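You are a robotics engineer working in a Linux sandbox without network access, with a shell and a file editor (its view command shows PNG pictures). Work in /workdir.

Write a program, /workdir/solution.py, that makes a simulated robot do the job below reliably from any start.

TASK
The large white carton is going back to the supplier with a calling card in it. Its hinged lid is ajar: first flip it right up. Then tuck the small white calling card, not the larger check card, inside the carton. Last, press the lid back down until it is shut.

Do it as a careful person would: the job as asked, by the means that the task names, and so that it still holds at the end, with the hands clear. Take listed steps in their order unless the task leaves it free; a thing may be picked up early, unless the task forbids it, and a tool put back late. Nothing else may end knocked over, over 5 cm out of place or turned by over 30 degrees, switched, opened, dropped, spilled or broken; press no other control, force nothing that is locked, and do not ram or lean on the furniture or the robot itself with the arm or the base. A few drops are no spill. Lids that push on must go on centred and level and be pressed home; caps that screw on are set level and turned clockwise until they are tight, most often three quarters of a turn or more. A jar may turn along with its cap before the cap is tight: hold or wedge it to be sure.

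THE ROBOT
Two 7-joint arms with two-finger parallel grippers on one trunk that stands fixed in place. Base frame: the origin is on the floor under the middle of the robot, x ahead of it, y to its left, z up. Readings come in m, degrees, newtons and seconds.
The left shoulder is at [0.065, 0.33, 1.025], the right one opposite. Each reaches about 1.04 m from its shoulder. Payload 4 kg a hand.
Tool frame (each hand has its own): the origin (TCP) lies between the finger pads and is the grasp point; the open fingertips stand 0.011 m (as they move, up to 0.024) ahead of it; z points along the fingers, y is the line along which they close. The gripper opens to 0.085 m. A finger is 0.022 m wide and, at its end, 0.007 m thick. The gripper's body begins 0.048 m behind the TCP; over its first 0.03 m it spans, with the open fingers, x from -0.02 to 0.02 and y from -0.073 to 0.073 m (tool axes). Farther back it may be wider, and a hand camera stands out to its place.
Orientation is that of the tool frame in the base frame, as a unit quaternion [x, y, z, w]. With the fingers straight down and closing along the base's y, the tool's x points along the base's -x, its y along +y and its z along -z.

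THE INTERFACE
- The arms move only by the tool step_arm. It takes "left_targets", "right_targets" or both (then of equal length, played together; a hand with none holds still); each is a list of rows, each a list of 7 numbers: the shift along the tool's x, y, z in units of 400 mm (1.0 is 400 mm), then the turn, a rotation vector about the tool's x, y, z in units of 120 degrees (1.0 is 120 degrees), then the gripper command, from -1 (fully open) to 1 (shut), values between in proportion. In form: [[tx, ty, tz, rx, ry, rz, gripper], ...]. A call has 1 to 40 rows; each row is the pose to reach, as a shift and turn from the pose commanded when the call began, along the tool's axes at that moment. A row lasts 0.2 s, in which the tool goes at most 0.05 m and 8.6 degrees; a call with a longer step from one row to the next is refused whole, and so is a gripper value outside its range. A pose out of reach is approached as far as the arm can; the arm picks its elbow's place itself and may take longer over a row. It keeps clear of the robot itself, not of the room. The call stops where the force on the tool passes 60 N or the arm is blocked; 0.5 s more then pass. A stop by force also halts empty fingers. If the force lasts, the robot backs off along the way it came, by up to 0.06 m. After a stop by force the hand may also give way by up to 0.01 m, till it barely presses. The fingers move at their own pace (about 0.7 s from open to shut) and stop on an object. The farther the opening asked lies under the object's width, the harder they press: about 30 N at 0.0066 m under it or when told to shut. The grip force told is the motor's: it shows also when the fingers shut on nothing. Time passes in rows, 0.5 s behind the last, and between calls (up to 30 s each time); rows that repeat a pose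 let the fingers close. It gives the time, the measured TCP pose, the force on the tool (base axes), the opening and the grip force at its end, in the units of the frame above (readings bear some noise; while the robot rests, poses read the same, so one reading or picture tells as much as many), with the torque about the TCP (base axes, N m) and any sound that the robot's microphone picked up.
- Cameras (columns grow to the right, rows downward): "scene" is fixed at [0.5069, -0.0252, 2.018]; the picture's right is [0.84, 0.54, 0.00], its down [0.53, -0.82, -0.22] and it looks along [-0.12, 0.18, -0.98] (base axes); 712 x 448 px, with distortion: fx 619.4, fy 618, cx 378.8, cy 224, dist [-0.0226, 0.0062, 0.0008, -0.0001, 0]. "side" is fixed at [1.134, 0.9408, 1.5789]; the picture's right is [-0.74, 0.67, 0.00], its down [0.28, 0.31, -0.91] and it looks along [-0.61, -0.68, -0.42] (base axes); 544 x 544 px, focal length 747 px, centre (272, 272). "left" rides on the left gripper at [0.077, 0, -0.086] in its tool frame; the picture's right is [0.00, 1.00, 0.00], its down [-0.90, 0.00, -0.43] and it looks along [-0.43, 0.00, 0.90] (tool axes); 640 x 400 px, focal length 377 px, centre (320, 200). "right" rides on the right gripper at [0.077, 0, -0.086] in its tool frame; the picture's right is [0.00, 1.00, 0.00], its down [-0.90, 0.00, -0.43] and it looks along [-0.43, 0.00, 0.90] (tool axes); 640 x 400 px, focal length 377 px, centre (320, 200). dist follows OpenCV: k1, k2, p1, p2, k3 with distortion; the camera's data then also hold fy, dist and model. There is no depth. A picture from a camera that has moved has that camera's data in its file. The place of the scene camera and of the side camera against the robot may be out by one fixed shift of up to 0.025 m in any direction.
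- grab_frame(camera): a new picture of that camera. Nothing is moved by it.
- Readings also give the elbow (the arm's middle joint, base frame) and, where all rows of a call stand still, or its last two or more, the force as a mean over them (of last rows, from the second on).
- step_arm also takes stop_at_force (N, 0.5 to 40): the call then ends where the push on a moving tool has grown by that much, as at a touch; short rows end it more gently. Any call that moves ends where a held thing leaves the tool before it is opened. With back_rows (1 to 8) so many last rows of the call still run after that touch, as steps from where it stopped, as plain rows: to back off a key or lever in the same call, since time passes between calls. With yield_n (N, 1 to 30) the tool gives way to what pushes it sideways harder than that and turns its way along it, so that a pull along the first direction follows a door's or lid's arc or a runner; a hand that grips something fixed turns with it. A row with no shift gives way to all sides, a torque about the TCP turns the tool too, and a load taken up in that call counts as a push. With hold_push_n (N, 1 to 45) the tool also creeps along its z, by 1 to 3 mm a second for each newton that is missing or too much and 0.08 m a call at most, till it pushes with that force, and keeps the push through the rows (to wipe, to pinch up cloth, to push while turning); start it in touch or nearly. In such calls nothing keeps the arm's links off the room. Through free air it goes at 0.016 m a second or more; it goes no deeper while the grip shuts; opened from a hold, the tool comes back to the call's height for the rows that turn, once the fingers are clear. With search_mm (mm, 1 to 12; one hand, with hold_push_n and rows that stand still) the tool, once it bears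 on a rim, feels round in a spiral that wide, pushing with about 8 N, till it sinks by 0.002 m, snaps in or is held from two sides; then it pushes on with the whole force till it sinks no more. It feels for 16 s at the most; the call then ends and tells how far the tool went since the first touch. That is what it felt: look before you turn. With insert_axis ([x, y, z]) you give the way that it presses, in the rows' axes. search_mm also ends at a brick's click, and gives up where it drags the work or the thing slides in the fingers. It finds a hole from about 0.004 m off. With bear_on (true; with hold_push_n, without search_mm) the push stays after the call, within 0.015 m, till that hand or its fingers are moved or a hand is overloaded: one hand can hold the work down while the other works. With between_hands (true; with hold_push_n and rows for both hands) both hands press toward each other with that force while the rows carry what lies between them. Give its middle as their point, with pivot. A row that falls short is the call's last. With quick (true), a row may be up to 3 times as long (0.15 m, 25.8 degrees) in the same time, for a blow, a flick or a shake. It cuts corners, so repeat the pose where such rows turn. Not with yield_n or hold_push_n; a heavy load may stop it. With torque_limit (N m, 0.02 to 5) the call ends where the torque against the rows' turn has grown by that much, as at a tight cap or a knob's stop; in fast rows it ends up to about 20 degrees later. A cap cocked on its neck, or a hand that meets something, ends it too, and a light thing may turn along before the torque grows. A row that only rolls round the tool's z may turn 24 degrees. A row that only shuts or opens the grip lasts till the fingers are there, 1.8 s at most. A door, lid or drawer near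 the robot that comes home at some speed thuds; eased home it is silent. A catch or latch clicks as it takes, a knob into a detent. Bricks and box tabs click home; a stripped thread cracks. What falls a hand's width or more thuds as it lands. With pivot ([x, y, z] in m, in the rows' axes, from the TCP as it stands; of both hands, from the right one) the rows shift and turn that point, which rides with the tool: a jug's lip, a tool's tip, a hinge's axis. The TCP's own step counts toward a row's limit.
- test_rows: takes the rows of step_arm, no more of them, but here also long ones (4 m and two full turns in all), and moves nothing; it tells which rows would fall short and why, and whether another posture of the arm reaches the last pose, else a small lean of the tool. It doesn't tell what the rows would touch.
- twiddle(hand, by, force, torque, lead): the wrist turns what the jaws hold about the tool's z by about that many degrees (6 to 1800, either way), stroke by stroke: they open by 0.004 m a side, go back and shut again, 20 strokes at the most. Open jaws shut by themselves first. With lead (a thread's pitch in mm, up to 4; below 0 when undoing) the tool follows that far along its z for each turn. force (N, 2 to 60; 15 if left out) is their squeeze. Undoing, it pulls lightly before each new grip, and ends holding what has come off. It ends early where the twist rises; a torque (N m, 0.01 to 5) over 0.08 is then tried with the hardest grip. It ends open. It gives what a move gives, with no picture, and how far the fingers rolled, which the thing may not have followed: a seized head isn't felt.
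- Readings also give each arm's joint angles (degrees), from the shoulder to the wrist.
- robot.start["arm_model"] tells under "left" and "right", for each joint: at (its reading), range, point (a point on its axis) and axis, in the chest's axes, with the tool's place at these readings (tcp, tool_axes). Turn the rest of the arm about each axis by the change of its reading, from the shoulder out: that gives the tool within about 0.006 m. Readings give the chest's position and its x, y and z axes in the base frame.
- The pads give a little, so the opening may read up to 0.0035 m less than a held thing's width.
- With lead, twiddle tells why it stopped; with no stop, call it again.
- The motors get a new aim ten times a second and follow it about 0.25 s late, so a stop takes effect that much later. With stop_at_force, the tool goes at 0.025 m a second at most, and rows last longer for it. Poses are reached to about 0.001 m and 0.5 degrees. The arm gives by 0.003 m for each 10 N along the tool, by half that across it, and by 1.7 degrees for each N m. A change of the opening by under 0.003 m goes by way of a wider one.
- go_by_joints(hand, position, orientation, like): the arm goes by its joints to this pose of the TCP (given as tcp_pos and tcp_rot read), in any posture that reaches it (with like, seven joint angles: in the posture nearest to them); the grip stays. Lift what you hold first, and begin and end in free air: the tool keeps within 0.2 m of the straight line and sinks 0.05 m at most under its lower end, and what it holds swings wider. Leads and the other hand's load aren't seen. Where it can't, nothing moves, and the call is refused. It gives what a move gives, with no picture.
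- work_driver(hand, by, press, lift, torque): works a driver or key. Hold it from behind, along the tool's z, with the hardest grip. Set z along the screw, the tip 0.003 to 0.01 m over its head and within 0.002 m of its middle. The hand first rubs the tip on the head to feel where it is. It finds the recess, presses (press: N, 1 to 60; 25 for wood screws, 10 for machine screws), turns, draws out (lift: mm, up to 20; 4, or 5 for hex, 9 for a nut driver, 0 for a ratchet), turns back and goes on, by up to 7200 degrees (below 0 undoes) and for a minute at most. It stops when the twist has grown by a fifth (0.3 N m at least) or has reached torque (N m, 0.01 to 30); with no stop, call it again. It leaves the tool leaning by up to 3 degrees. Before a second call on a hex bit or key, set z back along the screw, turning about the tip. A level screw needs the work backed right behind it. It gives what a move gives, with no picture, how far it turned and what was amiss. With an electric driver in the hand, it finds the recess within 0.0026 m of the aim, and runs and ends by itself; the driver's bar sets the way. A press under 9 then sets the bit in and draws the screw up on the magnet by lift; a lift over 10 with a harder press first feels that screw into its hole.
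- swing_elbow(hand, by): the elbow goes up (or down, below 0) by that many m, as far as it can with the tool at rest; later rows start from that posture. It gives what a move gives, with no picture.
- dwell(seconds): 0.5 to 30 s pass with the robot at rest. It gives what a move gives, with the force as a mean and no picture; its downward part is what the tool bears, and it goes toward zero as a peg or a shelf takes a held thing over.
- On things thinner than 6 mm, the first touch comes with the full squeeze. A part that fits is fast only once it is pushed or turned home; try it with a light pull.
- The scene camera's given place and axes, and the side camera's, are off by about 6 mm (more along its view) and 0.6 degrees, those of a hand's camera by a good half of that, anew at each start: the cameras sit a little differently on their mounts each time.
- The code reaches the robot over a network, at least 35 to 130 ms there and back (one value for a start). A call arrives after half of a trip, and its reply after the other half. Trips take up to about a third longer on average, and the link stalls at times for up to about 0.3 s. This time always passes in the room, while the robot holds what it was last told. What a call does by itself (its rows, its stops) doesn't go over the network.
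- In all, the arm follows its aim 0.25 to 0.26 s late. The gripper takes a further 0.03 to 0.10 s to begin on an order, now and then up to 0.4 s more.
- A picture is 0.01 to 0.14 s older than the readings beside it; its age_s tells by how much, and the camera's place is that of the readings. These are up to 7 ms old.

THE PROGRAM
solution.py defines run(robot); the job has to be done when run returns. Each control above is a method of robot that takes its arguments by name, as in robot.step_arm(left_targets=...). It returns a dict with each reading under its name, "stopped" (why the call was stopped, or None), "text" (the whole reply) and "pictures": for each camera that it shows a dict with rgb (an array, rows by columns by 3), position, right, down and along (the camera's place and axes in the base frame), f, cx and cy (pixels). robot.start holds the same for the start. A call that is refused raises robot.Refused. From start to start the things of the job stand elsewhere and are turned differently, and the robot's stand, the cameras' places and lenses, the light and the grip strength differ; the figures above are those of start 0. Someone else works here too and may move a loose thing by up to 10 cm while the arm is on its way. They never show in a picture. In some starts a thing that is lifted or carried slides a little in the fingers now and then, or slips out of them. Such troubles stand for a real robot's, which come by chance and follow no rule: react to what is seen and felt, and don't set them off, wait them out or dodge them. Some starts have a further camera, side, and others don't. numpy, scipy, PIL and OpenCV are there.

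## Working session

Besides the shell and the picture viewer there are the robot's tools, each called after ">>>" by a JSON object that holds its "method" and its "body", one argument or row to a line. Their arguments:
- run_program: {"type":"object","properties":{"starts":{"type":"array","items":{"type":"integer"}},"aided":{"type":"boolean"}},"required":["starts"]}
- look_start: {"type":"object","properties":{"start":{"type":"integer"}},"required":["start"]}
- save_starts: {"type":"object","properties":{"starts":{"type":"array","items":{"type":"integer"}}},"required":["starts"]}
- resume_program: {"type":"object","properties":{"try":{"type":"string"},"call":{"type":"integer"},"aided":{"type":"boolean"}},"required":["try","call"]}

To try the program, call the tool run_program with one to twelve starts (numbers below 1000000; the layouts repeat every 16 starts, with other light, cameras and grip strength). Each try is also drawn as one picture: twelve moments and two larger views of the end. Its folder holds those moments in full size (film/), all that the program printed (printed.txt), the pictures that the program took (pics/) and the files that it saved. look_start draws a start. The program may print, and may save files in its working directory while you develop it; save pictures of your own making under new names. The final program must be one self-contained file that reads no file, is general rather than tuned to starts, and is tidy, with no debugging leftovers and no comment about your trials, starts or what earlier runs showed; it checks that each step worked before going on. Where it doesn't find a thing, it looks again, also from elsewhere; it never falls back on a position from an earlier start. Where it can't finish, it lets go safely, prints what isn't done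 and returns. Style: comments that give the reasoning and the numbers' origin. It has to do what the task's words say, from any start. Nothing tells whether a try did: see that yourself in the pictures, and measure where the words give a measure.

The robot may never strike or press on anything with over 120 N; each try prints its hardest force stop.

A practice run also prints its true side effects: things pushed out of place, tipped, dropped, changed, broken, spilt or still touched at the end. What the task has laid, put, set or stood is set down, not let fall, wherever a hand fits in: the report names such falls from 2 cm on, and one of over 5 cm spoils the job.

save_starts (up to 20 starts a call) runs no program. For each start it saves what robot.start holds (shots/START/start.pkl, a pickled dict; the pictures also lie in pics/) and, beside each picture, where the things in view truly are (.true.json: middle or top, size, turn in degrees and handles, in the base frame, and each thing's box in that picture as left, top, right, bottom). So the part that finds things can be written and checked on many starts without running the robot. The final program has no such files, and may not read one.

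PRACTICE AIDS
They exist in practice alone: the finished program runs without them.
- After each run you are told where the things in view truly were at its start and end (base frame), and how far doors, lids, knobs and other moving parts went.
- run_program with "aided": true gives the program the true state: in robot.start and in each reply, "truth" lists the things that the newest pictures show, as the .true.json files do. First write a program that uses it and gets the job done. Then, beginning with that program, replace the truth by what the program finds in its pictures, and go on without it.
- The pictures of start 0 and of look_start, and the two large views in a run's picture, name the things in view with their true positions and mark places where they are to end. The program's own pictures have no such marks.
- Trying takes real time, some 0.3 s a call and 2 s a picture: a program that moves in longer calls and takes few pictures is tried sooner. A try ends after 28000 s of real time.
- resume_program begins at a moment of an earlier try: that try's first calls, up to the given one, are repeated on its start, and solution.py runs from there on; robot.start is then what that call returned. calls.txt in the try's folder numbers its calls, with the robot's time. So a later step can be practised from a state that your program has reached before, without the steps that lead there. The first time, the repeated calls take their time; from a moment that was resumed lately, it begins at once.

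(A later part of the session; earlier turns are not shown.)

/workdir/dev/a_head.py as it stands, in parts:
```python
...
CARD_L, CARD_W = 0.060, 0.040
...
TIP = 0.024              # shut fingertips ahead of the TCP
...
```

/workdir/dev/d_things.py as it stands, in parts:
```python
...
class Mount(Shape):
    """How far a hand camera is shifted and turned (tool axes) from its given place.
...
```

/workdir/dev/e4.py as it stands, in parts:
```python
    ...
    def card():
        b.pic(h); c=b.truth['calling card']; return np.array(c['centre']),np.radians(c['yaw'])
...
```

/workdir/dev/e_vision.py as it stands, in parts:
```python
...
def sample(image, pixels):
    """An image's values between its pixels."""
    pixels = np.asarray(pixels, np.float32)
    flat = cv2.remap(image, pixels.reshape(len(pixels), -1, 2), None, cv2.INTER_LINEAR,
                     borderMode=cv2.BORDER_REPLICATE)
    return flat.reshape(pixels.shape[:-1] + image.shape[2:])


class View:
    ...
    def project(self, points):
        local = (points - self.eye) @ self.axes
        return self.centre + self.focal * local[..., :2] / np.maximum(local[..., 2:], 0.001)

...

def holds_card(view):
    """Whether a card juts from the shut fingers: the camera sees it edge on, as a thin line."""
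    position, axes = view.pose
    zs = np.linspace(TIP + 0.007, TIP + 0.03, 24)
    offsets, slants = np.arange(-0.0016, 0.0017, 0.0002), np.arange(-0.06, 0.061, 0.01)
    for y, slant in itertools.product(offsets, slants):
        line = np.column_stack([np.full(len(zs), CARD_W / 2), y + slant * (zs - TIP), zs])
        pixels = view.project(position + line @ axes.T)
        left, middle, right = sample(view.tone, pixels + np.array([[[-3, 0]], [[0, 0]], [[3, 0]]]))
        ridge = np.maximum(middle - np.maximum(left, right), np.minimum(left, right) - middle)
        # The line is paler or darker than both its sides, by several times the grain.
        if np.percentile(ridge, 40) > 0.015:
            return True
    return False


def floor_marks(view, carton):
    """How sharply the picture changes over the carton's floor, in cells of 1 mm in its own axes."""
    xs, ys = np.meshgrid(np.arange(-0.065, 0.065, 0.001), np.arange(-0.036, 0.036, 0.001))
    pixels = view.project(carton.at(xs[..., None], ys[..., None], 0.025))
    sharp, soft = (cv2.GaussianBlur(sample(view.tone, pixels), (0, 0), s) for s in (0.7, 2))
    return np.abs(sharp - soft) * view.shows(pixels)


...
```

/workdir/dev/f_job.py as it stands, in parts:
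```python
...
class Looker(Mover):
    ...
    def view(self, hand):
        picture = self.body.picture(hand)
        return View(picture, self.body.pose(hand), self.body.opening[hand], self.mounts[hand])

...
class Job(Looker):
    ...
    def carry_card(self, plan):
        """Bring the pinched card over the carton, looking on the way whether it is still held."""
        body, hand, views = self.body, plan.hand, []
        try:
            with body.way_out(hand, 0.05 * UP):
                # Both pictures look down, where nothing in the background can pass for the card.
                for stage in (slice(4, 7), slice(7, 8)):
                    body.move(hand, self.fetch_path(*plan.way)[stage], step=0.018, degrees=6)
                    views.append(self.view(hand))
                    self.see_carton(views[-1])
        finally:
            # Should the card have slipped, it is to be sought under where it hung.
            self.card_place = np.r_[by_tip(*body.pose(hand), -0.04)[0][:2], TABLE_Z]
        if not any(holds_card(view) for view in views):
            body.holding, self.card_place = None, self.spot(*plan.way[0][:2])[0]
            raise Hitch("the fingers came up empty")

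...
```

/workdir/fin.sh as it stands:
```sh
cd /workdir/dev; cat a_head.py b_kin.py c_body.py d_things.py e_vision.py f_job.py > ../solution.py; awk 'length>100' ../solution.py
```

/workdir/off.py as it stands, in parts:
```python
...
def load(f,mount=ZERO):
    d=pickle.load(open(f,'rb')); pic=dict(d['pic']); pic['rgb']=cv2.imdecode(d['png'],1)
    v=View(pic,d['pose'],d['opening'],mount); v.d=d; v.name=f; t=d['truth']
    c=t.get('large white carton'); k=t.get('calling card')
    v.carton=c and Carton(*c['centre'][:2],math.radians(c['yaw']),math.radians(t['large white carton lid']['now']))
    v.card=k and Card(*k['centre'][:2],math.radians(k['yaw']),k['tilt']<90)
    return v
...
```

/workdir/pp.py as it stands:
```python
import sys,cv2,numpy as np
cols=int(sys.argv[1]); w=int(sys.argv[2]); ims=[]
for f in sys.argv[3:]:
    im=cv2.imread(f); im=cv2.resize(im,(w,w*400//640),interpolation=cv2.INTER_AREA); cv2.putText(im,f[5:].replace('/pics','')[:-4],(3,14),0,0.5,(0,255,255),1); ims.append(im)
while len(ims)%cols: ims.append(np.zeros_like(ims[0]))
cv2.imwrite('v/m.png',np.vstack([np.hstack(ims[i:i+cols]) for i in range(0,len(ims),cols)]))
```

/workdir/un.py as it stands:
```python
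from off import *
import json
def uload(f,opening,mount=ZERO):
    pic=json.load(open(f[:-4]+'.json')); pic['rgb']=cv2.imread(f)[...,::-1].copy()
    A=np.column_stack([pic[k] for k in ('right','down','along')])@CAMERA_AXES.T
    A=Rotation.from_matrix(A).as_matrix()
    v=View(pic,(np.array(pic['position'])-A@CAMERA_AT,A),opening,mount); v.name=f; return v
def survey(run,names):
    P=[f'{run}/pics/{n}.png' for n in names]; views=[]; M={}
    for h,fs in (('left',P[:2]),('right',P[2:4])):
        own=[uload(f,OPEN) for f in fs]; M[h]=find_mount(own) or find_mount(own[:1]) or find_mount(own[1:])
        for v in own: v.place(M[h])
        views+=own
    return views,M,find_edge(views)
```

View /workdir/v/m.png

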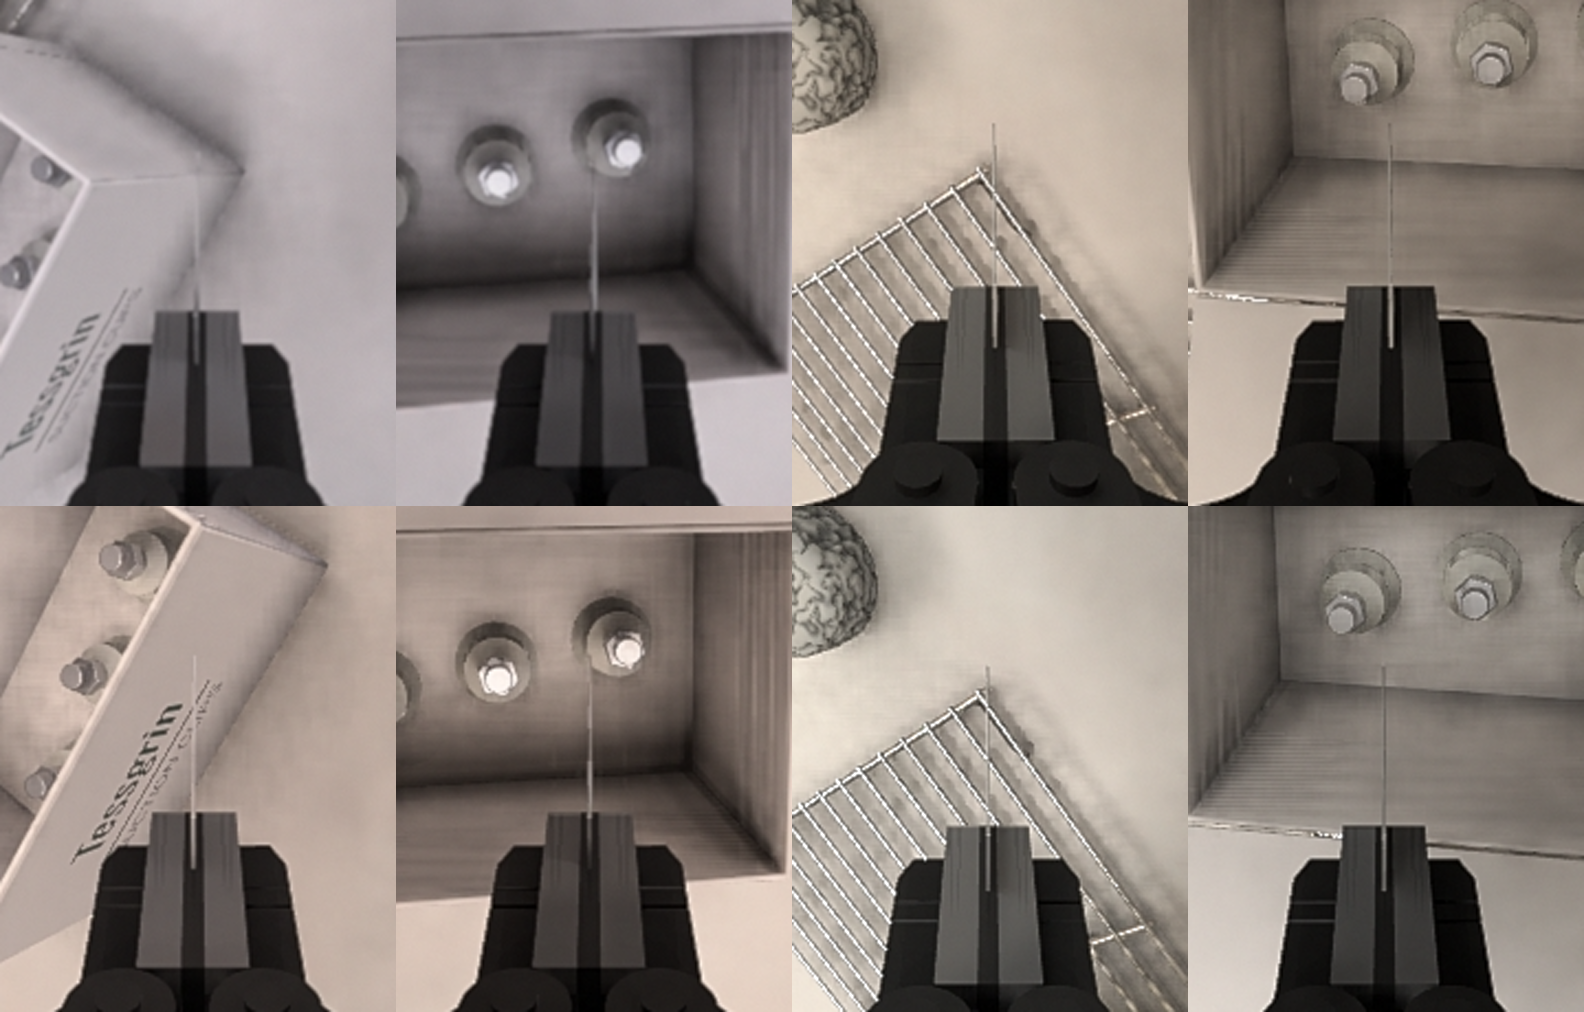

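```bash
cd /workdir; sed -e 's/^def feats.*/def feats(v): return ridges(v,TIP+0.007,TIP+0.03,24)[1:]+ridges(v,0.005,0.008,8)[1:2]+ridges(v,0.006,0.008,6)[1:2]+ridges(v,0.012,0.054,36)[1:]/' -e "s/t29.pkl/t31.pkl/" -e '/for dy in/d' t29.py > t31.py; python t31.py; python - <<'E'
import pickle,numpy as np
np.set_printoptions(precision=3,suppress=True)
R=pickle.load(open('t31.pkl','rb'))
for r in sorted([r for r in R if r[1]],key=lambda r:r[3][2])[:10]: print('H',r[0],np.array(r[3]))
for r in sorted([r for r in R if not r[1]],key=lambda r:-r[3][2])[:8]: print('E',r[0],r[2],np.array(r[3]))
E
```

```text
held 203
[[-0.048 -0.022 -0.002  0.148  0.603  0.766  0.979]
 [-0.015 -0.011 -0.003  0.019  0.308  0.716  0.907]
 [-0.002  0.001  0.003  0.263  0.836  1.024  1.184]
 [-0.007 -0.001  0.006  0.212  0.813  1.091  1.182]
 [-0.059 -0.037 -0.002  0.133  0.545  0.648  0.787]
 [-0.059 -0.027 -0.013  0.013  0.283  0.472  0.513]]
carry, empty 14
[[-0.007 -0.007 -0.006 -0.     0.059  0.145  0.166]
 [-0.007 -0.007 -0.006 -0.001  0.02   0.041  0.047]
 [-0.004 -0.004 -0.004  0.004  0.075  0.142  0.159]
 [-0.015 -0.014 -0.007  0.004  0.086  0.164  0.183]
 [-0.006 -0.006 -0.005 -0.001  0.058  0.141  0.162]
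 [-0.006 -0.006 -0.006 -0.002  0.013  0.032  0.036]]
other, empty 302
[[-0.042 -0.03  -0.017 -0.002  0.005  0.031  0.122]
 [-0.041 -0.027 -0.019 -0.002  0.025  0.088  0.219]
 [-0.015 -0.008 -0.003  0.005  0.026  0.083  0.132]
 [-0.015 -0.011 -0.003  0.005  0.04   0.135  0.317]
 [-0.039 -0.029 -0.019 -0.003  0.     0.018  0.097]
 [-0.048 -0.035 -0.019 -0.004  0.     0.008  0.075]]
H 020_start14/v023_carry_card.pkl [-0.011  0.09  -0.002  0.083 -0.001  0.111]
H 022_start24/v018_carry_card.pkl [ 0.227  0.008 -0.    -0.001  0.22   0.005]
H 024_start67/v022_carry_card.pkl [0.324 0.007 0.001 0.001 0.317 0.001]
H 025_start82/v015_carry_card.pkl [0.009 0.207 0.001 0.006 0.007 0.235]
H 025_start83/v025_carry_card.pkl [0.247 0.02  0.001 0.001 0.251 0.018]
H 020_start7/v016_carry_card.pkl [0.162 0.022 0.002 0.006 0.004 0.032]
H 024_start48/v023_carry_card.pkl [0.006 0.29  0.002 0.015 0.006 0.297]
H 024_start68/v015_carry_card.pkl [0.004 0.198 0.002 0.007 0.007 0.246]
H 025_start94/v015_carry_card.pkl [0.006 0.082 0.003 0.012 0.003 0.166]
H 022_start27/v017_carry_card.pkl [0.388 0.01  0.003 0.008 0.096 0.009]
E 024_start74/v014_carry_card.pkl True [0.166 0.047 0.159 0.183 0.162 0.036]
E 024_start75/v029_turn_lid.pkl True [-0.009 -0.028  0.132  0.219 -0.014 -0.037]
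E 024_start68/v020_turn_lid.pkl True [0.026 0.01  0.097 0.132 0.018 0.004]
E 023_start37/v007_turn_lid.pkl True [-0.    -0.001  0.084  0.157 -0.004 -0.004]
E 025_start83/v030_turn_lid.pkl True [0.    0.001 0.083 0.089 0.    0.001]
E 025_start88/v005_turn_lid.pkl True [-0.001 -0.     0.074  0.07  -0.009 -0.008]
E 023_start33/v007_turn_lid.pkl True [-0.02  -0.021  0.069  0.095 -0.029 -0.035]
E 025_start81/v021_turn_lid.pkl True [-0.035 -0.005  0.063  0.104 -0.023 -0.009]
```

```bash
cd /workdir; python - <<'E'
import pickle,numpy as np
np.set_printoptions(precision=3,suppress=True)
A=pickle.load(open('t31.pkl','rb')); R=[r for r in A if 'carry' in r[0]]
groups=[]
for r in R:
    run,n=r[0].split('/')[0],int(r[0].split('/')[1][1:4])
    if groups and groups[-1][0]==run and groups[-1][1]==n-1: groups[-1][1]=n; groups[-1][2].append(r)
    else: groups.append([run,n,[r]])
rows=[(run,n,all(x[1] for x in g[-2:]),any(x[1] for x in g[-2:]),np.max([[max(x[3][:2]),x[3][2],max(x[3][4:6])] for x in g[-2:]],axis=0)) for run,n,g in groups if len(g)>1]
for k in range(3):
    print('by',k)
    for r in sorted([r for r in rows if r[2]],key=lambda r:r[4][k])[:5]: print('  ',r[0],r[1],r[4])
for r in rows:
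    if not r[3]: print('E',r[0],r[4])
E=np.array([[max(x[3][:2]),x[3][2],max(x[3][4:6])] for x in A if 'see_card' in x[0]]); print(len(E),np.percentile(E,[50,90,95,99,100],axis=0).T)
E
```

```text
by 0
   019_start11 16 [0.021 0.457 0.119]
   026_start101 22 [0.046 0.044 0.02 ]
   024_start75 26 [0.047 0.185 0.153]
   023_start37 26 [0.051 0.056 0.062]
   024_start75 15 [0.053 0.428 0.049]
by 1
   022_start28 19 [0.157 0.009 0.179]
   025_start83 26 [0.614 0.015 0.579]
   024_start67 22 [0.324 0.015 0.317]
   021_start22 17 [0.289 0.027 0.18 ]
   021_start32 18 [0.145 0.029 0.146]
by 2
   026_start101 22 [0.046 0.044 0.02 ]
   021_start23 23 [0.181 0.527 0.034]
   024_start75 15 [0.053 0.428 0.049]
   020_start7 16 [0.162 0.564 0.051]
   023_start37 26 [0.051 0.056 0.062]
E 023_start33 [ 0.006  0.009 -0.   ]
E 024_start72 [ 0.001  0.008 -0.   ]
E 024_start74 [ 0.001  0.03  -0.   ]
E 025_start82 [ 0.001  0.016 -0.   ]
203 [[-0.001  0.003  0.041  0.131  0.219]
 [ 0.005  0.015  0.022  0.04   0.061]
 [-0.003 -0.     0.001  0.023  0.075]]
```

```bash
cd /workdir/dev; python - <<'E'
p='e_vision.py'; s=open(p).read()
a=s.index('def holds_card('); b=s.index('def floor_marks(')
s=s[:a]+'''def holds_card(view):
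    """Whether a card juts from the shut fingers: the camera sees it edge on, as a thin line."""
    position, axes = view.pose
    offsets, slants = np.arange(-0.0016, 0.0017, 0.0002), np.arange(-0.06, 0.061, 0.01)
    # Part of the line may match what is behind it, so its far half is also tried alone.
    stretches = [np.linspace(first, 0.054, 30) for first in (0.012, 0.031)]
    for y, slant, zs in itertools.product(offsets, slants, stretches):
        line = np.column_stack([np.full(len(zs), CARD_W / 2), y + slant * (zs - TIP), zs])
        pixels = view.project(position + line @ axes.T)
        left, middle, right = sample(view.tone, pixels + np.array([[[-3, 0]], [[0, 0]], [[3, 0]]]))
        # It is paler or else darker than both its sides for most of its length, by several times
        # the grain. The wire rack, seen behind empty fingers, is paler and darker by turns.
        ridges = [middle - np.maximum(left, right), np.minimum(left, right) - middle]
        if np.percentile(ridges, 40, axis=1).max() > 0.018:
            return True
    return False


'''+s[b:]
open(p,'w').write(s)
p='f_job.py'; s=open(p).read()
old='''                # Both pictures look down, where nothing in the background can pass for the card.
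'''
new='''                # Both pictures look down: the room's upright edges could pass for the card.
'''
assert old in s; open(p,'w').write(s.replace(old,new))
E
sh ../fin.sh; cd ..; cat > t32.py <<'E'
from off import *
R=[r for r in pickle.load(open('t31.pkl','rb')) if 'carry' in r[0]]
groups=[]
for r in R:
    run,n=r[0].split('/')[0],int(r[0].split('/')[1][1:4])
    if groups and groups[-1][0]==run and groups[-1][1]==n-1: groups[-1][1]=n; groups[-1][2].append(r)
    else: groups.append([run,n,[r]])
import collections; C=collections.Counter()
for run,n,g in groups:
    if len(g)<2: continue
    vs=[load('runs/'+x[0],Mount(*pickle.load(open('runs/'+x[0],'rb'))['mount'])) for x in g[-2:]]
    C[any(x[1] for x in g[-2:]),any(holds_card(v) for v in vs)]+=1
print(C)
E
python t32.py
```

```text
Counter({(True, True): 70, (False, False): 4})
```

View /workdir/runs/028_start1021/film.png

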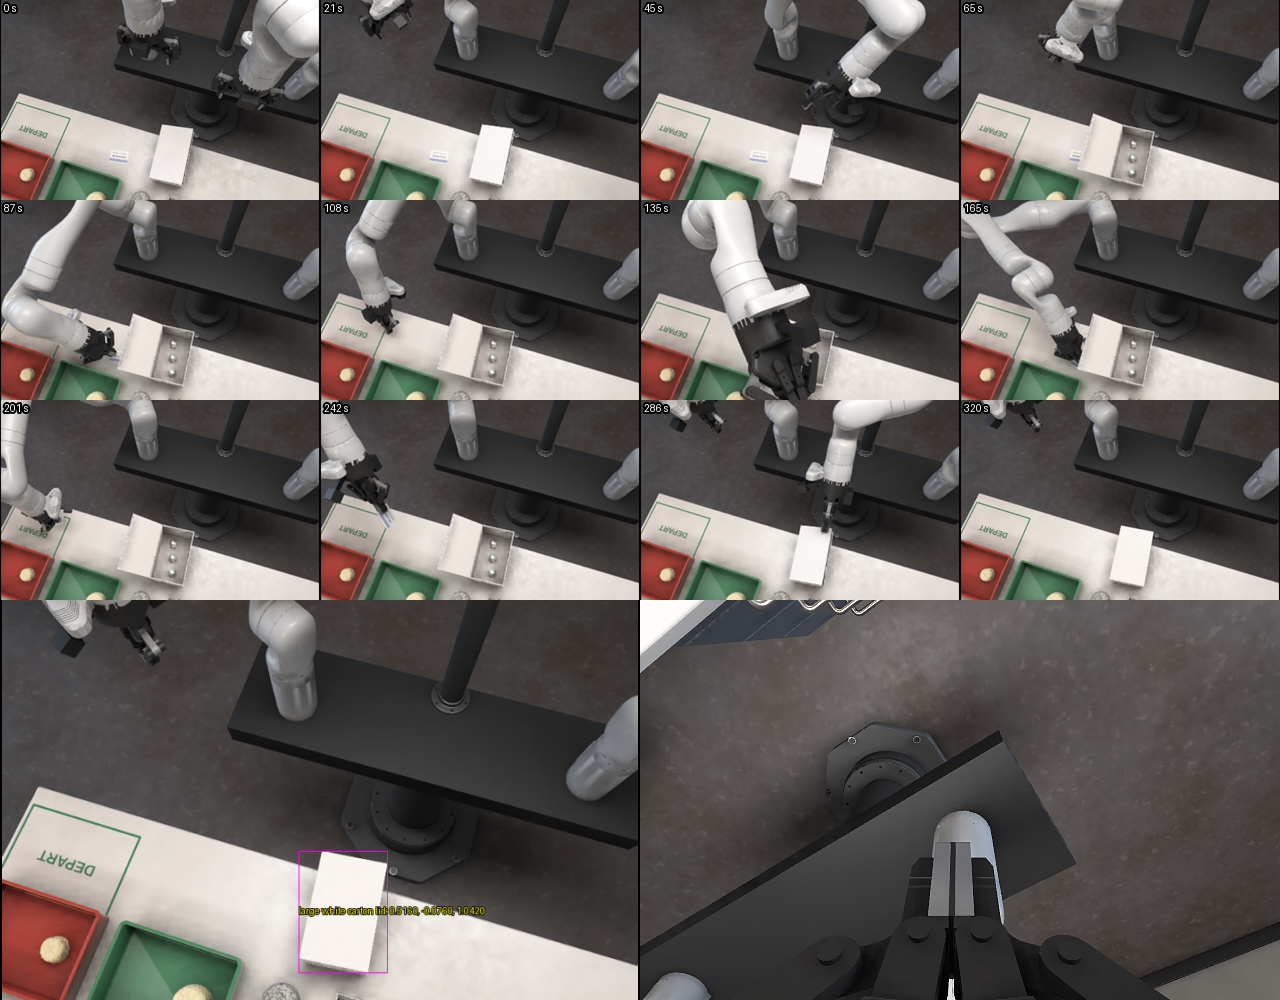

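>>> {"method": "run_program", "body": {
  "starts": [2000,2001,2002,2003,2004,2005,2006,2007,2008,2009,2010,2011]
}}

```text
start 2000: the program ran to its end; ended at 317 s after 147 calls; force stops 0; side effects: none; picture: runs/030_start2000/film.png
truly, at the start (base frame, m): large white carton lid middle [0.508, 0.348, 1.059], turned to 19.1 degrees (shut 0.0, open 150.0); calling card middle [0.5, -0.021, 0.93], turned 156.0 degrees; large white carton middle [0.507, 0.349, 0.985], turned -136.0 degrees; suction cup middle [0.48, 0.312, 0.953], turned 180.0 degrees; pass tray middle [0.694, -0.26, 0.955], turned -90.0 degrees; suction cup middle [0.507, 0.349, 0.953], turned 180.0 degrees; top right drawer middle [0.579, -0.345, 0.798], slid to 0.0 (shut 0.0, open 0.38); undersized dummy cheese middle [0.694, -0.46, 0.947], turned -90.0 degrees; round dummy cheese middle [0.704, -0.215, 0.954], turned -90.0 degrees; reject tray middle [0.694, -0.5, 0.955], turned -90.0 degrees; ash grey dummy cheese middle [0.664, -0.085, 0.947], turned -90.0 degrees
truly, at the end (base frame, m): large white carton lid middle [0.507, 0.351, 1.042], turned to -0.0 degrees (shut 0.0, open 150.0); calling card middle [0.517, 0.357, 0.961], turned -137.0 degrees; large white carton middle [0.508, 0.349, 0.985], turned -136.0 degrees; suction cup middle [0.481, 0.312, 0.953], turned 180.0 degrees; suction cup middle [0.509, 0.349, 0.953], turned 179.0 degrees
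truly, parts that move: large white carton lid turns from 0 (shut) to 150 (open) degrees: 19.1 at the start, -0 to 150 on the way, -0 at the end; top right drawer slides from 0 (shut) to 380 (open) mm: 0 at the start, 0 to 0 on the way, 0 at the end; second right drawer slides from 0 (shut) to 380 (open) mm: 0 at the start, 0 to 0 on the way, 0 at the end
While trying to tuck the card in: the fingers came up empty.
Done: the card is in the carton and its lid is shut.

start 2001: the program ran to its end; ended at 236 s after 105 calls; force stops 0; side effects: none; picture: runs/030_start2001/film.png
truly, at the start (base frame, m): large white carton lid middle [0.601, 0.162, 1.059], turned to 19.1 degrees (shut 0.0, open 150.0); calling card middle [0.688, -0.189, 0.93], turned 160.0 degrees; large white carton middle [0.601, 0.163, 0.985], turned -153.0 degrees; suction cup middle [0.601, 0.163, 0.953], turned 163.0 degrees
truly, at the end (base frame, m): large white carton lid middle [0.603, 0.164, 1.042], turned to -0.0 degrees (shut 0.0, open 150.0); calling card middle [0.618, 0.158, 0.96], turned -162.0 degrees
truly, parts that move: large white carton lid turns from 0 (shut) to 150 (open) degrees: 19.1 at the start, -0 to 145.1 on the way, -0 at the end
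Done: the card is in the carton and its lid is shut.

start 2002: the program ran to its end; ended at 250 s after 111 calls; force stops 0; side effects: none; picture: runs/030_start2002/film.png
truly, at the start (base frame, m): large white carton lid middle [0.543, 0.338, 1.059], turned to 19.1 degrees (shut 0.0, open 150.0); calling card middle [0.471, -0.056, 0.93], turned 75.0 degrees; large white carton middle [0.542, 0.338, 0.985], turned -87.0 degrees; suction cup middle [0.552, 0.293, 0.953], turned -131.0 degrees; pass tray middle [0.744, -0.31, 0.955], turned -90.0 degrees; top right drawer middle [0.629, -0.395, 0.798], slid to 0.0 (shut 0.0, open 0.38); round dummy cheese middle [0.754, -0.265, 0.954], turned -90.0 degrees; ash grey dummy cheese middle [0.714, -0.135, 0.947], turned -90.0 degrees
truly, at the end (base frame, m): large white carton lid middle [0.541, 0.338, 1.042], turned to -0.0 degrees (shut 0.0, open 150.0); calling card middle [0.543, 0.35, 0.961], turned 93.0 degrees; large white carton middle [0.543, 0.339, 0.985], turned -87.0 degrees
truly, parts that move: large white carton lid turns from 0 (shut) to 150 (open) degrees: 19.1 at the start, -0 to 148 on the way, -0 at the end; top right drawer slides from 0 (shut) to 380 (open) mm: 0 at the start, 0 to 0 on the way, 0 at the end; bench scale tare button slides from 0 (shut) to 2 (open) mm: -0 at the start, -0 to -0 on the way, -0 at the end; top left drawer slides from 0 (shut) to 380 (open) mm: 0 at the start, 0 to 0 on the way, 0 at the end
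Done: the card is in the carton and its lid is shut.

start 2003: the program ran to its end; ended at 234 s after 111 calls; force stops 0; side effects: none; picture: runs/030_start2003/film.png
truly, at the start (base frame, m): large white carton lid middle [0.507, 0.175, 1.059], turned to 19.1 degrees (shut 0.0, open 150.0); calling card middle [0.48, -0.129, 0.93], turned 19.0 degrees; suction cup middle [0.462, 0.167, 0.953], turned -45.0 degrees; large white carton middle [0.507, 0.174, 0.985], turned -1.0 degrees; suction cup middle [0.507, 0.174, 0.953], turned -45.0 degrees; suction cup middle [0.552, 0.181, 0.953], turned -45.0 degrees; ash grey dummy cheese middle [0.68, -0.135, 0.947], turned -90.0 degrees
truly, at the end (base frame, m): large white carton lid middle [0.508, 0.173, 1.042], turned to -0.0 degrees (shut 0.0, open 150.0); calling card middle [0.518, 0.176, 0.961], turned -2.0 degrees; large white carton middle [0.508, 0.175, 0.985], turned -2.0 degrees
truly, parts that move: large white carton lid turns from 0 (shut) to 150 (open) degrees: 19.1 at the start, -0 to 147.6 on the way, -0 at the end; top right drawer slides from 0 (shut) to 380 (open) mm: 0 at the start, 0 to 0 on the way, 0 at the end
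Done: the card is in the carton and its lid is shut.

start 2004: the program ran to its end; ended at 225 s after 105 calls; force stops 0; side effects: none; picture: runs/030_start2004/film.png
truly, at the start (base frame, m): large white carton lid middle [0.6, 0.107, 1.059], turned to 19.1 degrees (shut 0.0, open 150.0); calling card middle [0.506, -0.137, 0.93], turned -62.0 degrees; large white carton top [0.599, 0.108, 0.934], turned -120.0 degrees; large white carton middle [0.599, 0.108, 0.985], turned -120.0 degrees; suction cup middle [0.583, 0.065, 0.953], turned -164.0 degrees; suction cup middle [0.599, 0.108, 0.953], turned -164.0 degrees; suction cup middle [0.615, 0.151, 0.953], turned -164.0 degrees
truly, at the end (base frame, m): large white carton lid middle [0.598, 0.109, 1.042], turned to -0.0 degrees (shut 0.0, open 150.0); calling card middle [0.609, 0.091, 0.96], turned -112.0 degrees
truly, parts that move: large white carton lid turns from 0 (shut) to 150 (open) degrees: 19.1 at the start, -0 to 146.6 on the way, -0 at the end; gauge power key slides from 0 (shut) to 2 (open) mm: -0 at the start, -0 to -0 on the way, -0 at the end; top right drawer slides from 0 (shut) to 380 (open) mm: 0 at the start, 0 to 0 on the way, 0 at the end; second right drawer slides from 0 (shut) to 380 (open) mm: 0 at the start, 0 to 0 on the way, 0 at the end
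Done: the card is in the carton and its lid is shut.

start 2005: the program ran to its end; ended at 228 s after 106 calls; force stops 0; side effects: none; picture: runs/030_start2005/film.png
truly, at the start (base frame, m): large white carton lid middle [0.498, 0.07, 1.059], turned to 19.1 degrees (shut 0.0, open 150.0); calling card middle [0.561, -0.306, 0.93], turned 63.0 degrees; large white carton middle [0.497, 0.07, 0.985], turned -84.0 degrees; suction cup middle [0.497, 0.07, 0.953], turned -128.0 degrees; suction cup middle [0.51, 0.026, 0.953], turned -128.0 degrees; ash grey dummy cheese middle [0.661, -0.185, 0.947], turned -90.0 degrees; tall white dummy cheese middle [0.651, 0.24, 0.959], turned -90.0 degrees
truly, at the end (base frame, m): large white carton lid middle [0.496, 0.069, 1.042], turned to -0.0 degrees (shut 0.0, open 150.0); calling card middle [0.502, 0.058, 0.961], turned -84.0 degrees
truly, parts that move: large white carton lid turns from 0 (shut) to 150 (open) degrees: 19.1 at the start, -0 to 148 on the way, -0 at the end; top left drawer slides from 0 (shut) to 380 (open) mm: 0 at the start, 0 to 0 on the way, 0 at the end; top right drawer slides from 0 (shut) to 380 (open) mm: 0 at the start, 0 to 0 on the way, 0 at the end; second right drawer slides from 0 (shut) to 380 (open) mm: 0 at the start, 0 to 0 on the way, 0 at the end
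Done: the card is in the carton and its lid is shut.

start 2006: the program ran to its end; ended at 217 s after 100 calls; force stops 0; side effects: none; picture: runs/030_start2006/film.png
truly, at the start (base frame, m): large white carton lid middle [0.534, 0.233, 1.059], turned to 19.1 degrees (shut 0.0, open 150.0); calling card middle [0.587, -0.291, 0.93], turned 167.0 degrees; large white carton middle [0.534, 0.232, 0.985], turned -30.0 degrees; suction cup middle [0.534, 0.232, 0.953], turned -74.0 degrees; suction cup middle [0.577, 0.216, 0.953], turned -74.0 degrees
truly, at the end (base frame, m): large white carton lid middle [0.537, 0.23, 1.042], turned to -0.0 degrees (shut 0.0, open 150.0); calling card middle [0.547, 0.225, 0.961], turned 150.0 degrees; large white carton top [0.538, 0.231, 0.934], turned -30.0 degrees; suction cup middle [0.495, 0.247, 0.953], turned -74.0 degrees; large white carton middle [0.538, 0.231, 0.985], turned -30.0 degrees; suction cup middle [0.538, 0.231, 0.953], turned -74.0 degrees
truly, parts that move: large white carton lid turns from 0 (shut) to 150 (open) degrees: 19.1 at the start, -0 to 147.5 on the way, -0 at the end; top right drawer slides from 0 (shut) to 380 (open) mm: 0 at the start, 0 to 0 on the way, 0 at the end; top left drawer slides from 0 (shut) to 380 (open) mm: 0 at the start, 0 to 0 on the way, 0 at the end
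Done: the card is in the carton and its lid is shut.

start 2007: the program ran to its end; ended at 225 s after 102 calls; force stops 0; side effects: none; picture: runs/030_start2007/film.png
truly, at the start (base frame, m): large white carton lid middle [0.515, 0.134, 1.059], turned to 19.1 degrees (shut 0.0, open 150.0); calling card middle [0.596, -0.194, 0.93], turned -113.0 degrees; large white carton middle [0.516, 0.135, 0.985], turned 135.0 degrees
truly, at the end (base frame, m): large white carton lid middle [0.518, 0.136, 1.042], turned to -0.0 degrees (shut 0.0, open 150.0); calling card middle [0.523, 0.128, 0.962], turned 136.0 degrees
truly, parts that move: large white carton lid turns from 0 (shut) to 150 (open) degrees: 19.1 at the start, -0 to 146.9 on the way, -0 at the end; gauge power key slides from 0 (shut) to 2 (open) mm: -0 at the start, -0 to -0 on the way, -0 at the end; top right drawer slides from 0 (shut) to 380 (open) mm: 0 at the start, 0 to 0 on the way, 0 at the end
Done: the card is in the carton and its lid is shut.

start 2008: the program ran to its end; ended at 249 s after 117 calls; force stops 0; side effects: none; picture: runs/030_start2008/film.png
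truly, at the start (base frame, m): large white carton lid middle [0.538, -0.084, 1.059], turned to 19.1 degrees (shut 0.0, open 150.0); calling card middle [0.566, -0.296, 0.93], turned -103.0 degrees; large white carton top [0.537, -0.083, 0.934], turned -124.0 degrees; large white carton middle [0.537, -0.083, 0.985], turned -124.0 degrees; suction cup middle [0.556, -0.041, 0.953], turned -168.0 degrees; suction cup middle [0.537, -0.083, 0.953], turned -168.0 degrees; suction cup middle [0.518, -0.125, 0.953], turned -168.0 degrees; round dummy cheese middle [0.698, 0.14, 0.963], turned -90.0 degrees
truly, at the end (base frame, m): large white carton lid middle [0.54, -0.082, 1.042], turned to -0.0 degrees (shut 0.0, open 150.0); calling card middle [0.549, -0.099, 0.96], turned -109.0 degrees
truly, parts that move: large white carton lid turns from 0 (shut) to 150 (open) degrees: 19.1 at the start, -0 to 144.6 on the way, -0 at the end; top right drawer slides from 0 (shut) to 380 (open) mm: 0 at the start, 0 to 0 on the way, 0 at the end; second right drawer slides from 0 (shut) to 380 (open) mm: 0 at the start, 0 to 0 on the way, 0 at the end
Done: the card is in the carton and its lid is shut.

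start 2009: the program ran to its end; ended at 247 s after 115 calls; force stops 0; side effects: none; picture: runs/030_start2009/film.png
truly, at the start (base frame, m): large white carton lid middle [0.524, 0.302, 1.059], turned to 19.1 degrees (shut 0.0, open 150.0); calling card middle [0.557, 0.109, 0.93], turned -179.0 degrees; top right drawer middle [0.579, -0.345, 0.798], slid to 0.0 (shut 0.0, open 0.38); pass tray middle [0.716, -0.26, 0.955], turned -90.0 degrees; large white carton middle [0.525, 0.302, 0.985], turned 86.0 degrees; reject tray middle [0.716, -0.5, 0.955], turned -90.0 degrees; suction cup middle [0.53, 0.257, 0.953], turned 42.0 degrees; ash grey dummy cheese middle [0.686, -0.085, 0.947], turned -90.0 degrees
truly, at the end (base frame, m): large white carton lid middle [0.527, 0.302, 1.042], turned to -0.0 degrees (shut 0.0, open 150.0); calling card middle [0.525, 0.292, 0.962], turned 85.0 degrees; large white carton middle [0.525, 0.303, 0.985], turned 85.0 degrees
truly, parts that move: large white carton lid turns from 0 (shut) to 150 (open) degrees: 19.1 at the start, -0 to 147.3 on the way, -0 at the end; top right drawer slides from 0 (shut) to 380 (open) mm: 0 at the start, 0 to 0 on the way, 0 at the end; gauge power key slides from 0 (shut) to 2 (open) mm: -0 at the start, -0 to -0 on the way, -0 at the end; bench scale tare button slides from 0 (shut) to 2 (open) mm: -0 at the start, -0 to -0 on the way, -0 at the end
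Done: the card is in the carton and its lid is shut.

start 2010: the program ran to its end; ended at 232 s after 106 calls; force stops 0; side effects: none; picture: runs/030_start2010/film.png
truly, at the start (base frame, m): large white carton lid middle [0.557, 0.171, 1.059], turned to 19.1 degrees (shut 0.0, open 150.0); calling card middle [0.63, -0.053, 0.93], turned 2.0 degrees; large white carton middle [0.557, 0.17, 0.985], turned 37.0 degrees; suction cup middle [0.557, 0.17, 0.953], turned -7.0 degrees
truly, at the end (base frame, m): large white carton lid middle [0.558, 0.169, 1.042], turned to -0.0 degrees (shut 0.0, open 150.0); calling card middle [0.565, 0.178, 0.961], turned 38.0 degrees
truly, parts that move: large white carton lid turns from 0 (shut) to 150 (open) degrees: 19.1 at the start, -0 to 146.8 on the way, -0 at the end; top right drawer slides from 0 (shut) to 380 (open) mm: 0 at the start, 0 to 0 on the way, 0 at the end; bench scale tare button slides from 0 (shut) to 2 (open) mm: -0 at the start, -0 to -0 on the way, -0 at the end
Done: the card is in the carton and its lid is shut.

start 2011: the program ran to its end; ended at 229 s after 107 calls; force stops 0; side effects: none; picture: runs/030_start2011/film.png
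truly, at the start (base frame, m): large white carton lid middle [0.639, 0.091, 1.059], turned to 19.1 degrees (shut 0.0, open 150.0); calling card middle [0.551, -0.113, 0.93], turned 127.0 degrees; large white carton middle [0.638, 0.091, 0.985], turned -76.0 degrees; suction cup middle [0.657, 0.049, 0.953], turned -120.0 degrees
truly, at the end (base frame, m): large white carton lid middle [0.636, 0.09, 1.042], turned to -0.0 degrees (shut 0.0, open 150.0); calling card middle [0.655, 0.083, 0.96], turned 115.0 degrees
truly, parts that move: large white carton lid turns from 0 (shut) to 150 (open) degrees: 19.1 at the start, -0 to 147.6 on the way, -0 at the end; top left drawer slides from 0 (shut) to 380 (open) mm: 0 at the start, 0 to 0 on the way, 0 at the end; bench scale tare button slides from 0 (shut) to 2 (open) mm: -0 at the start, -0 to -0 on the way, -0 at the end; inspection lamp key slides from 0 (shut) to 2 (open) mm: -0 at the start, -0 to -0 on the way, -0 at the end; gauge power key slides from 0 (shut) to 2 (open) mm: -0 at the start, -0 to -0 on the way, -0 at the end
Done: the card is in the carton and its lid is shut.
```

```bash
cd /workdir; python - <<'E'
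import glob,subprocess
fs=[f for f in sorted(glob.glob('runs/030_start2000/pics/*.png')) if '/000_' not in f]
print(len(fs))
subprocess.run(['python','pp.py','5','330']+fs[4:])
E
```

```text
29
```

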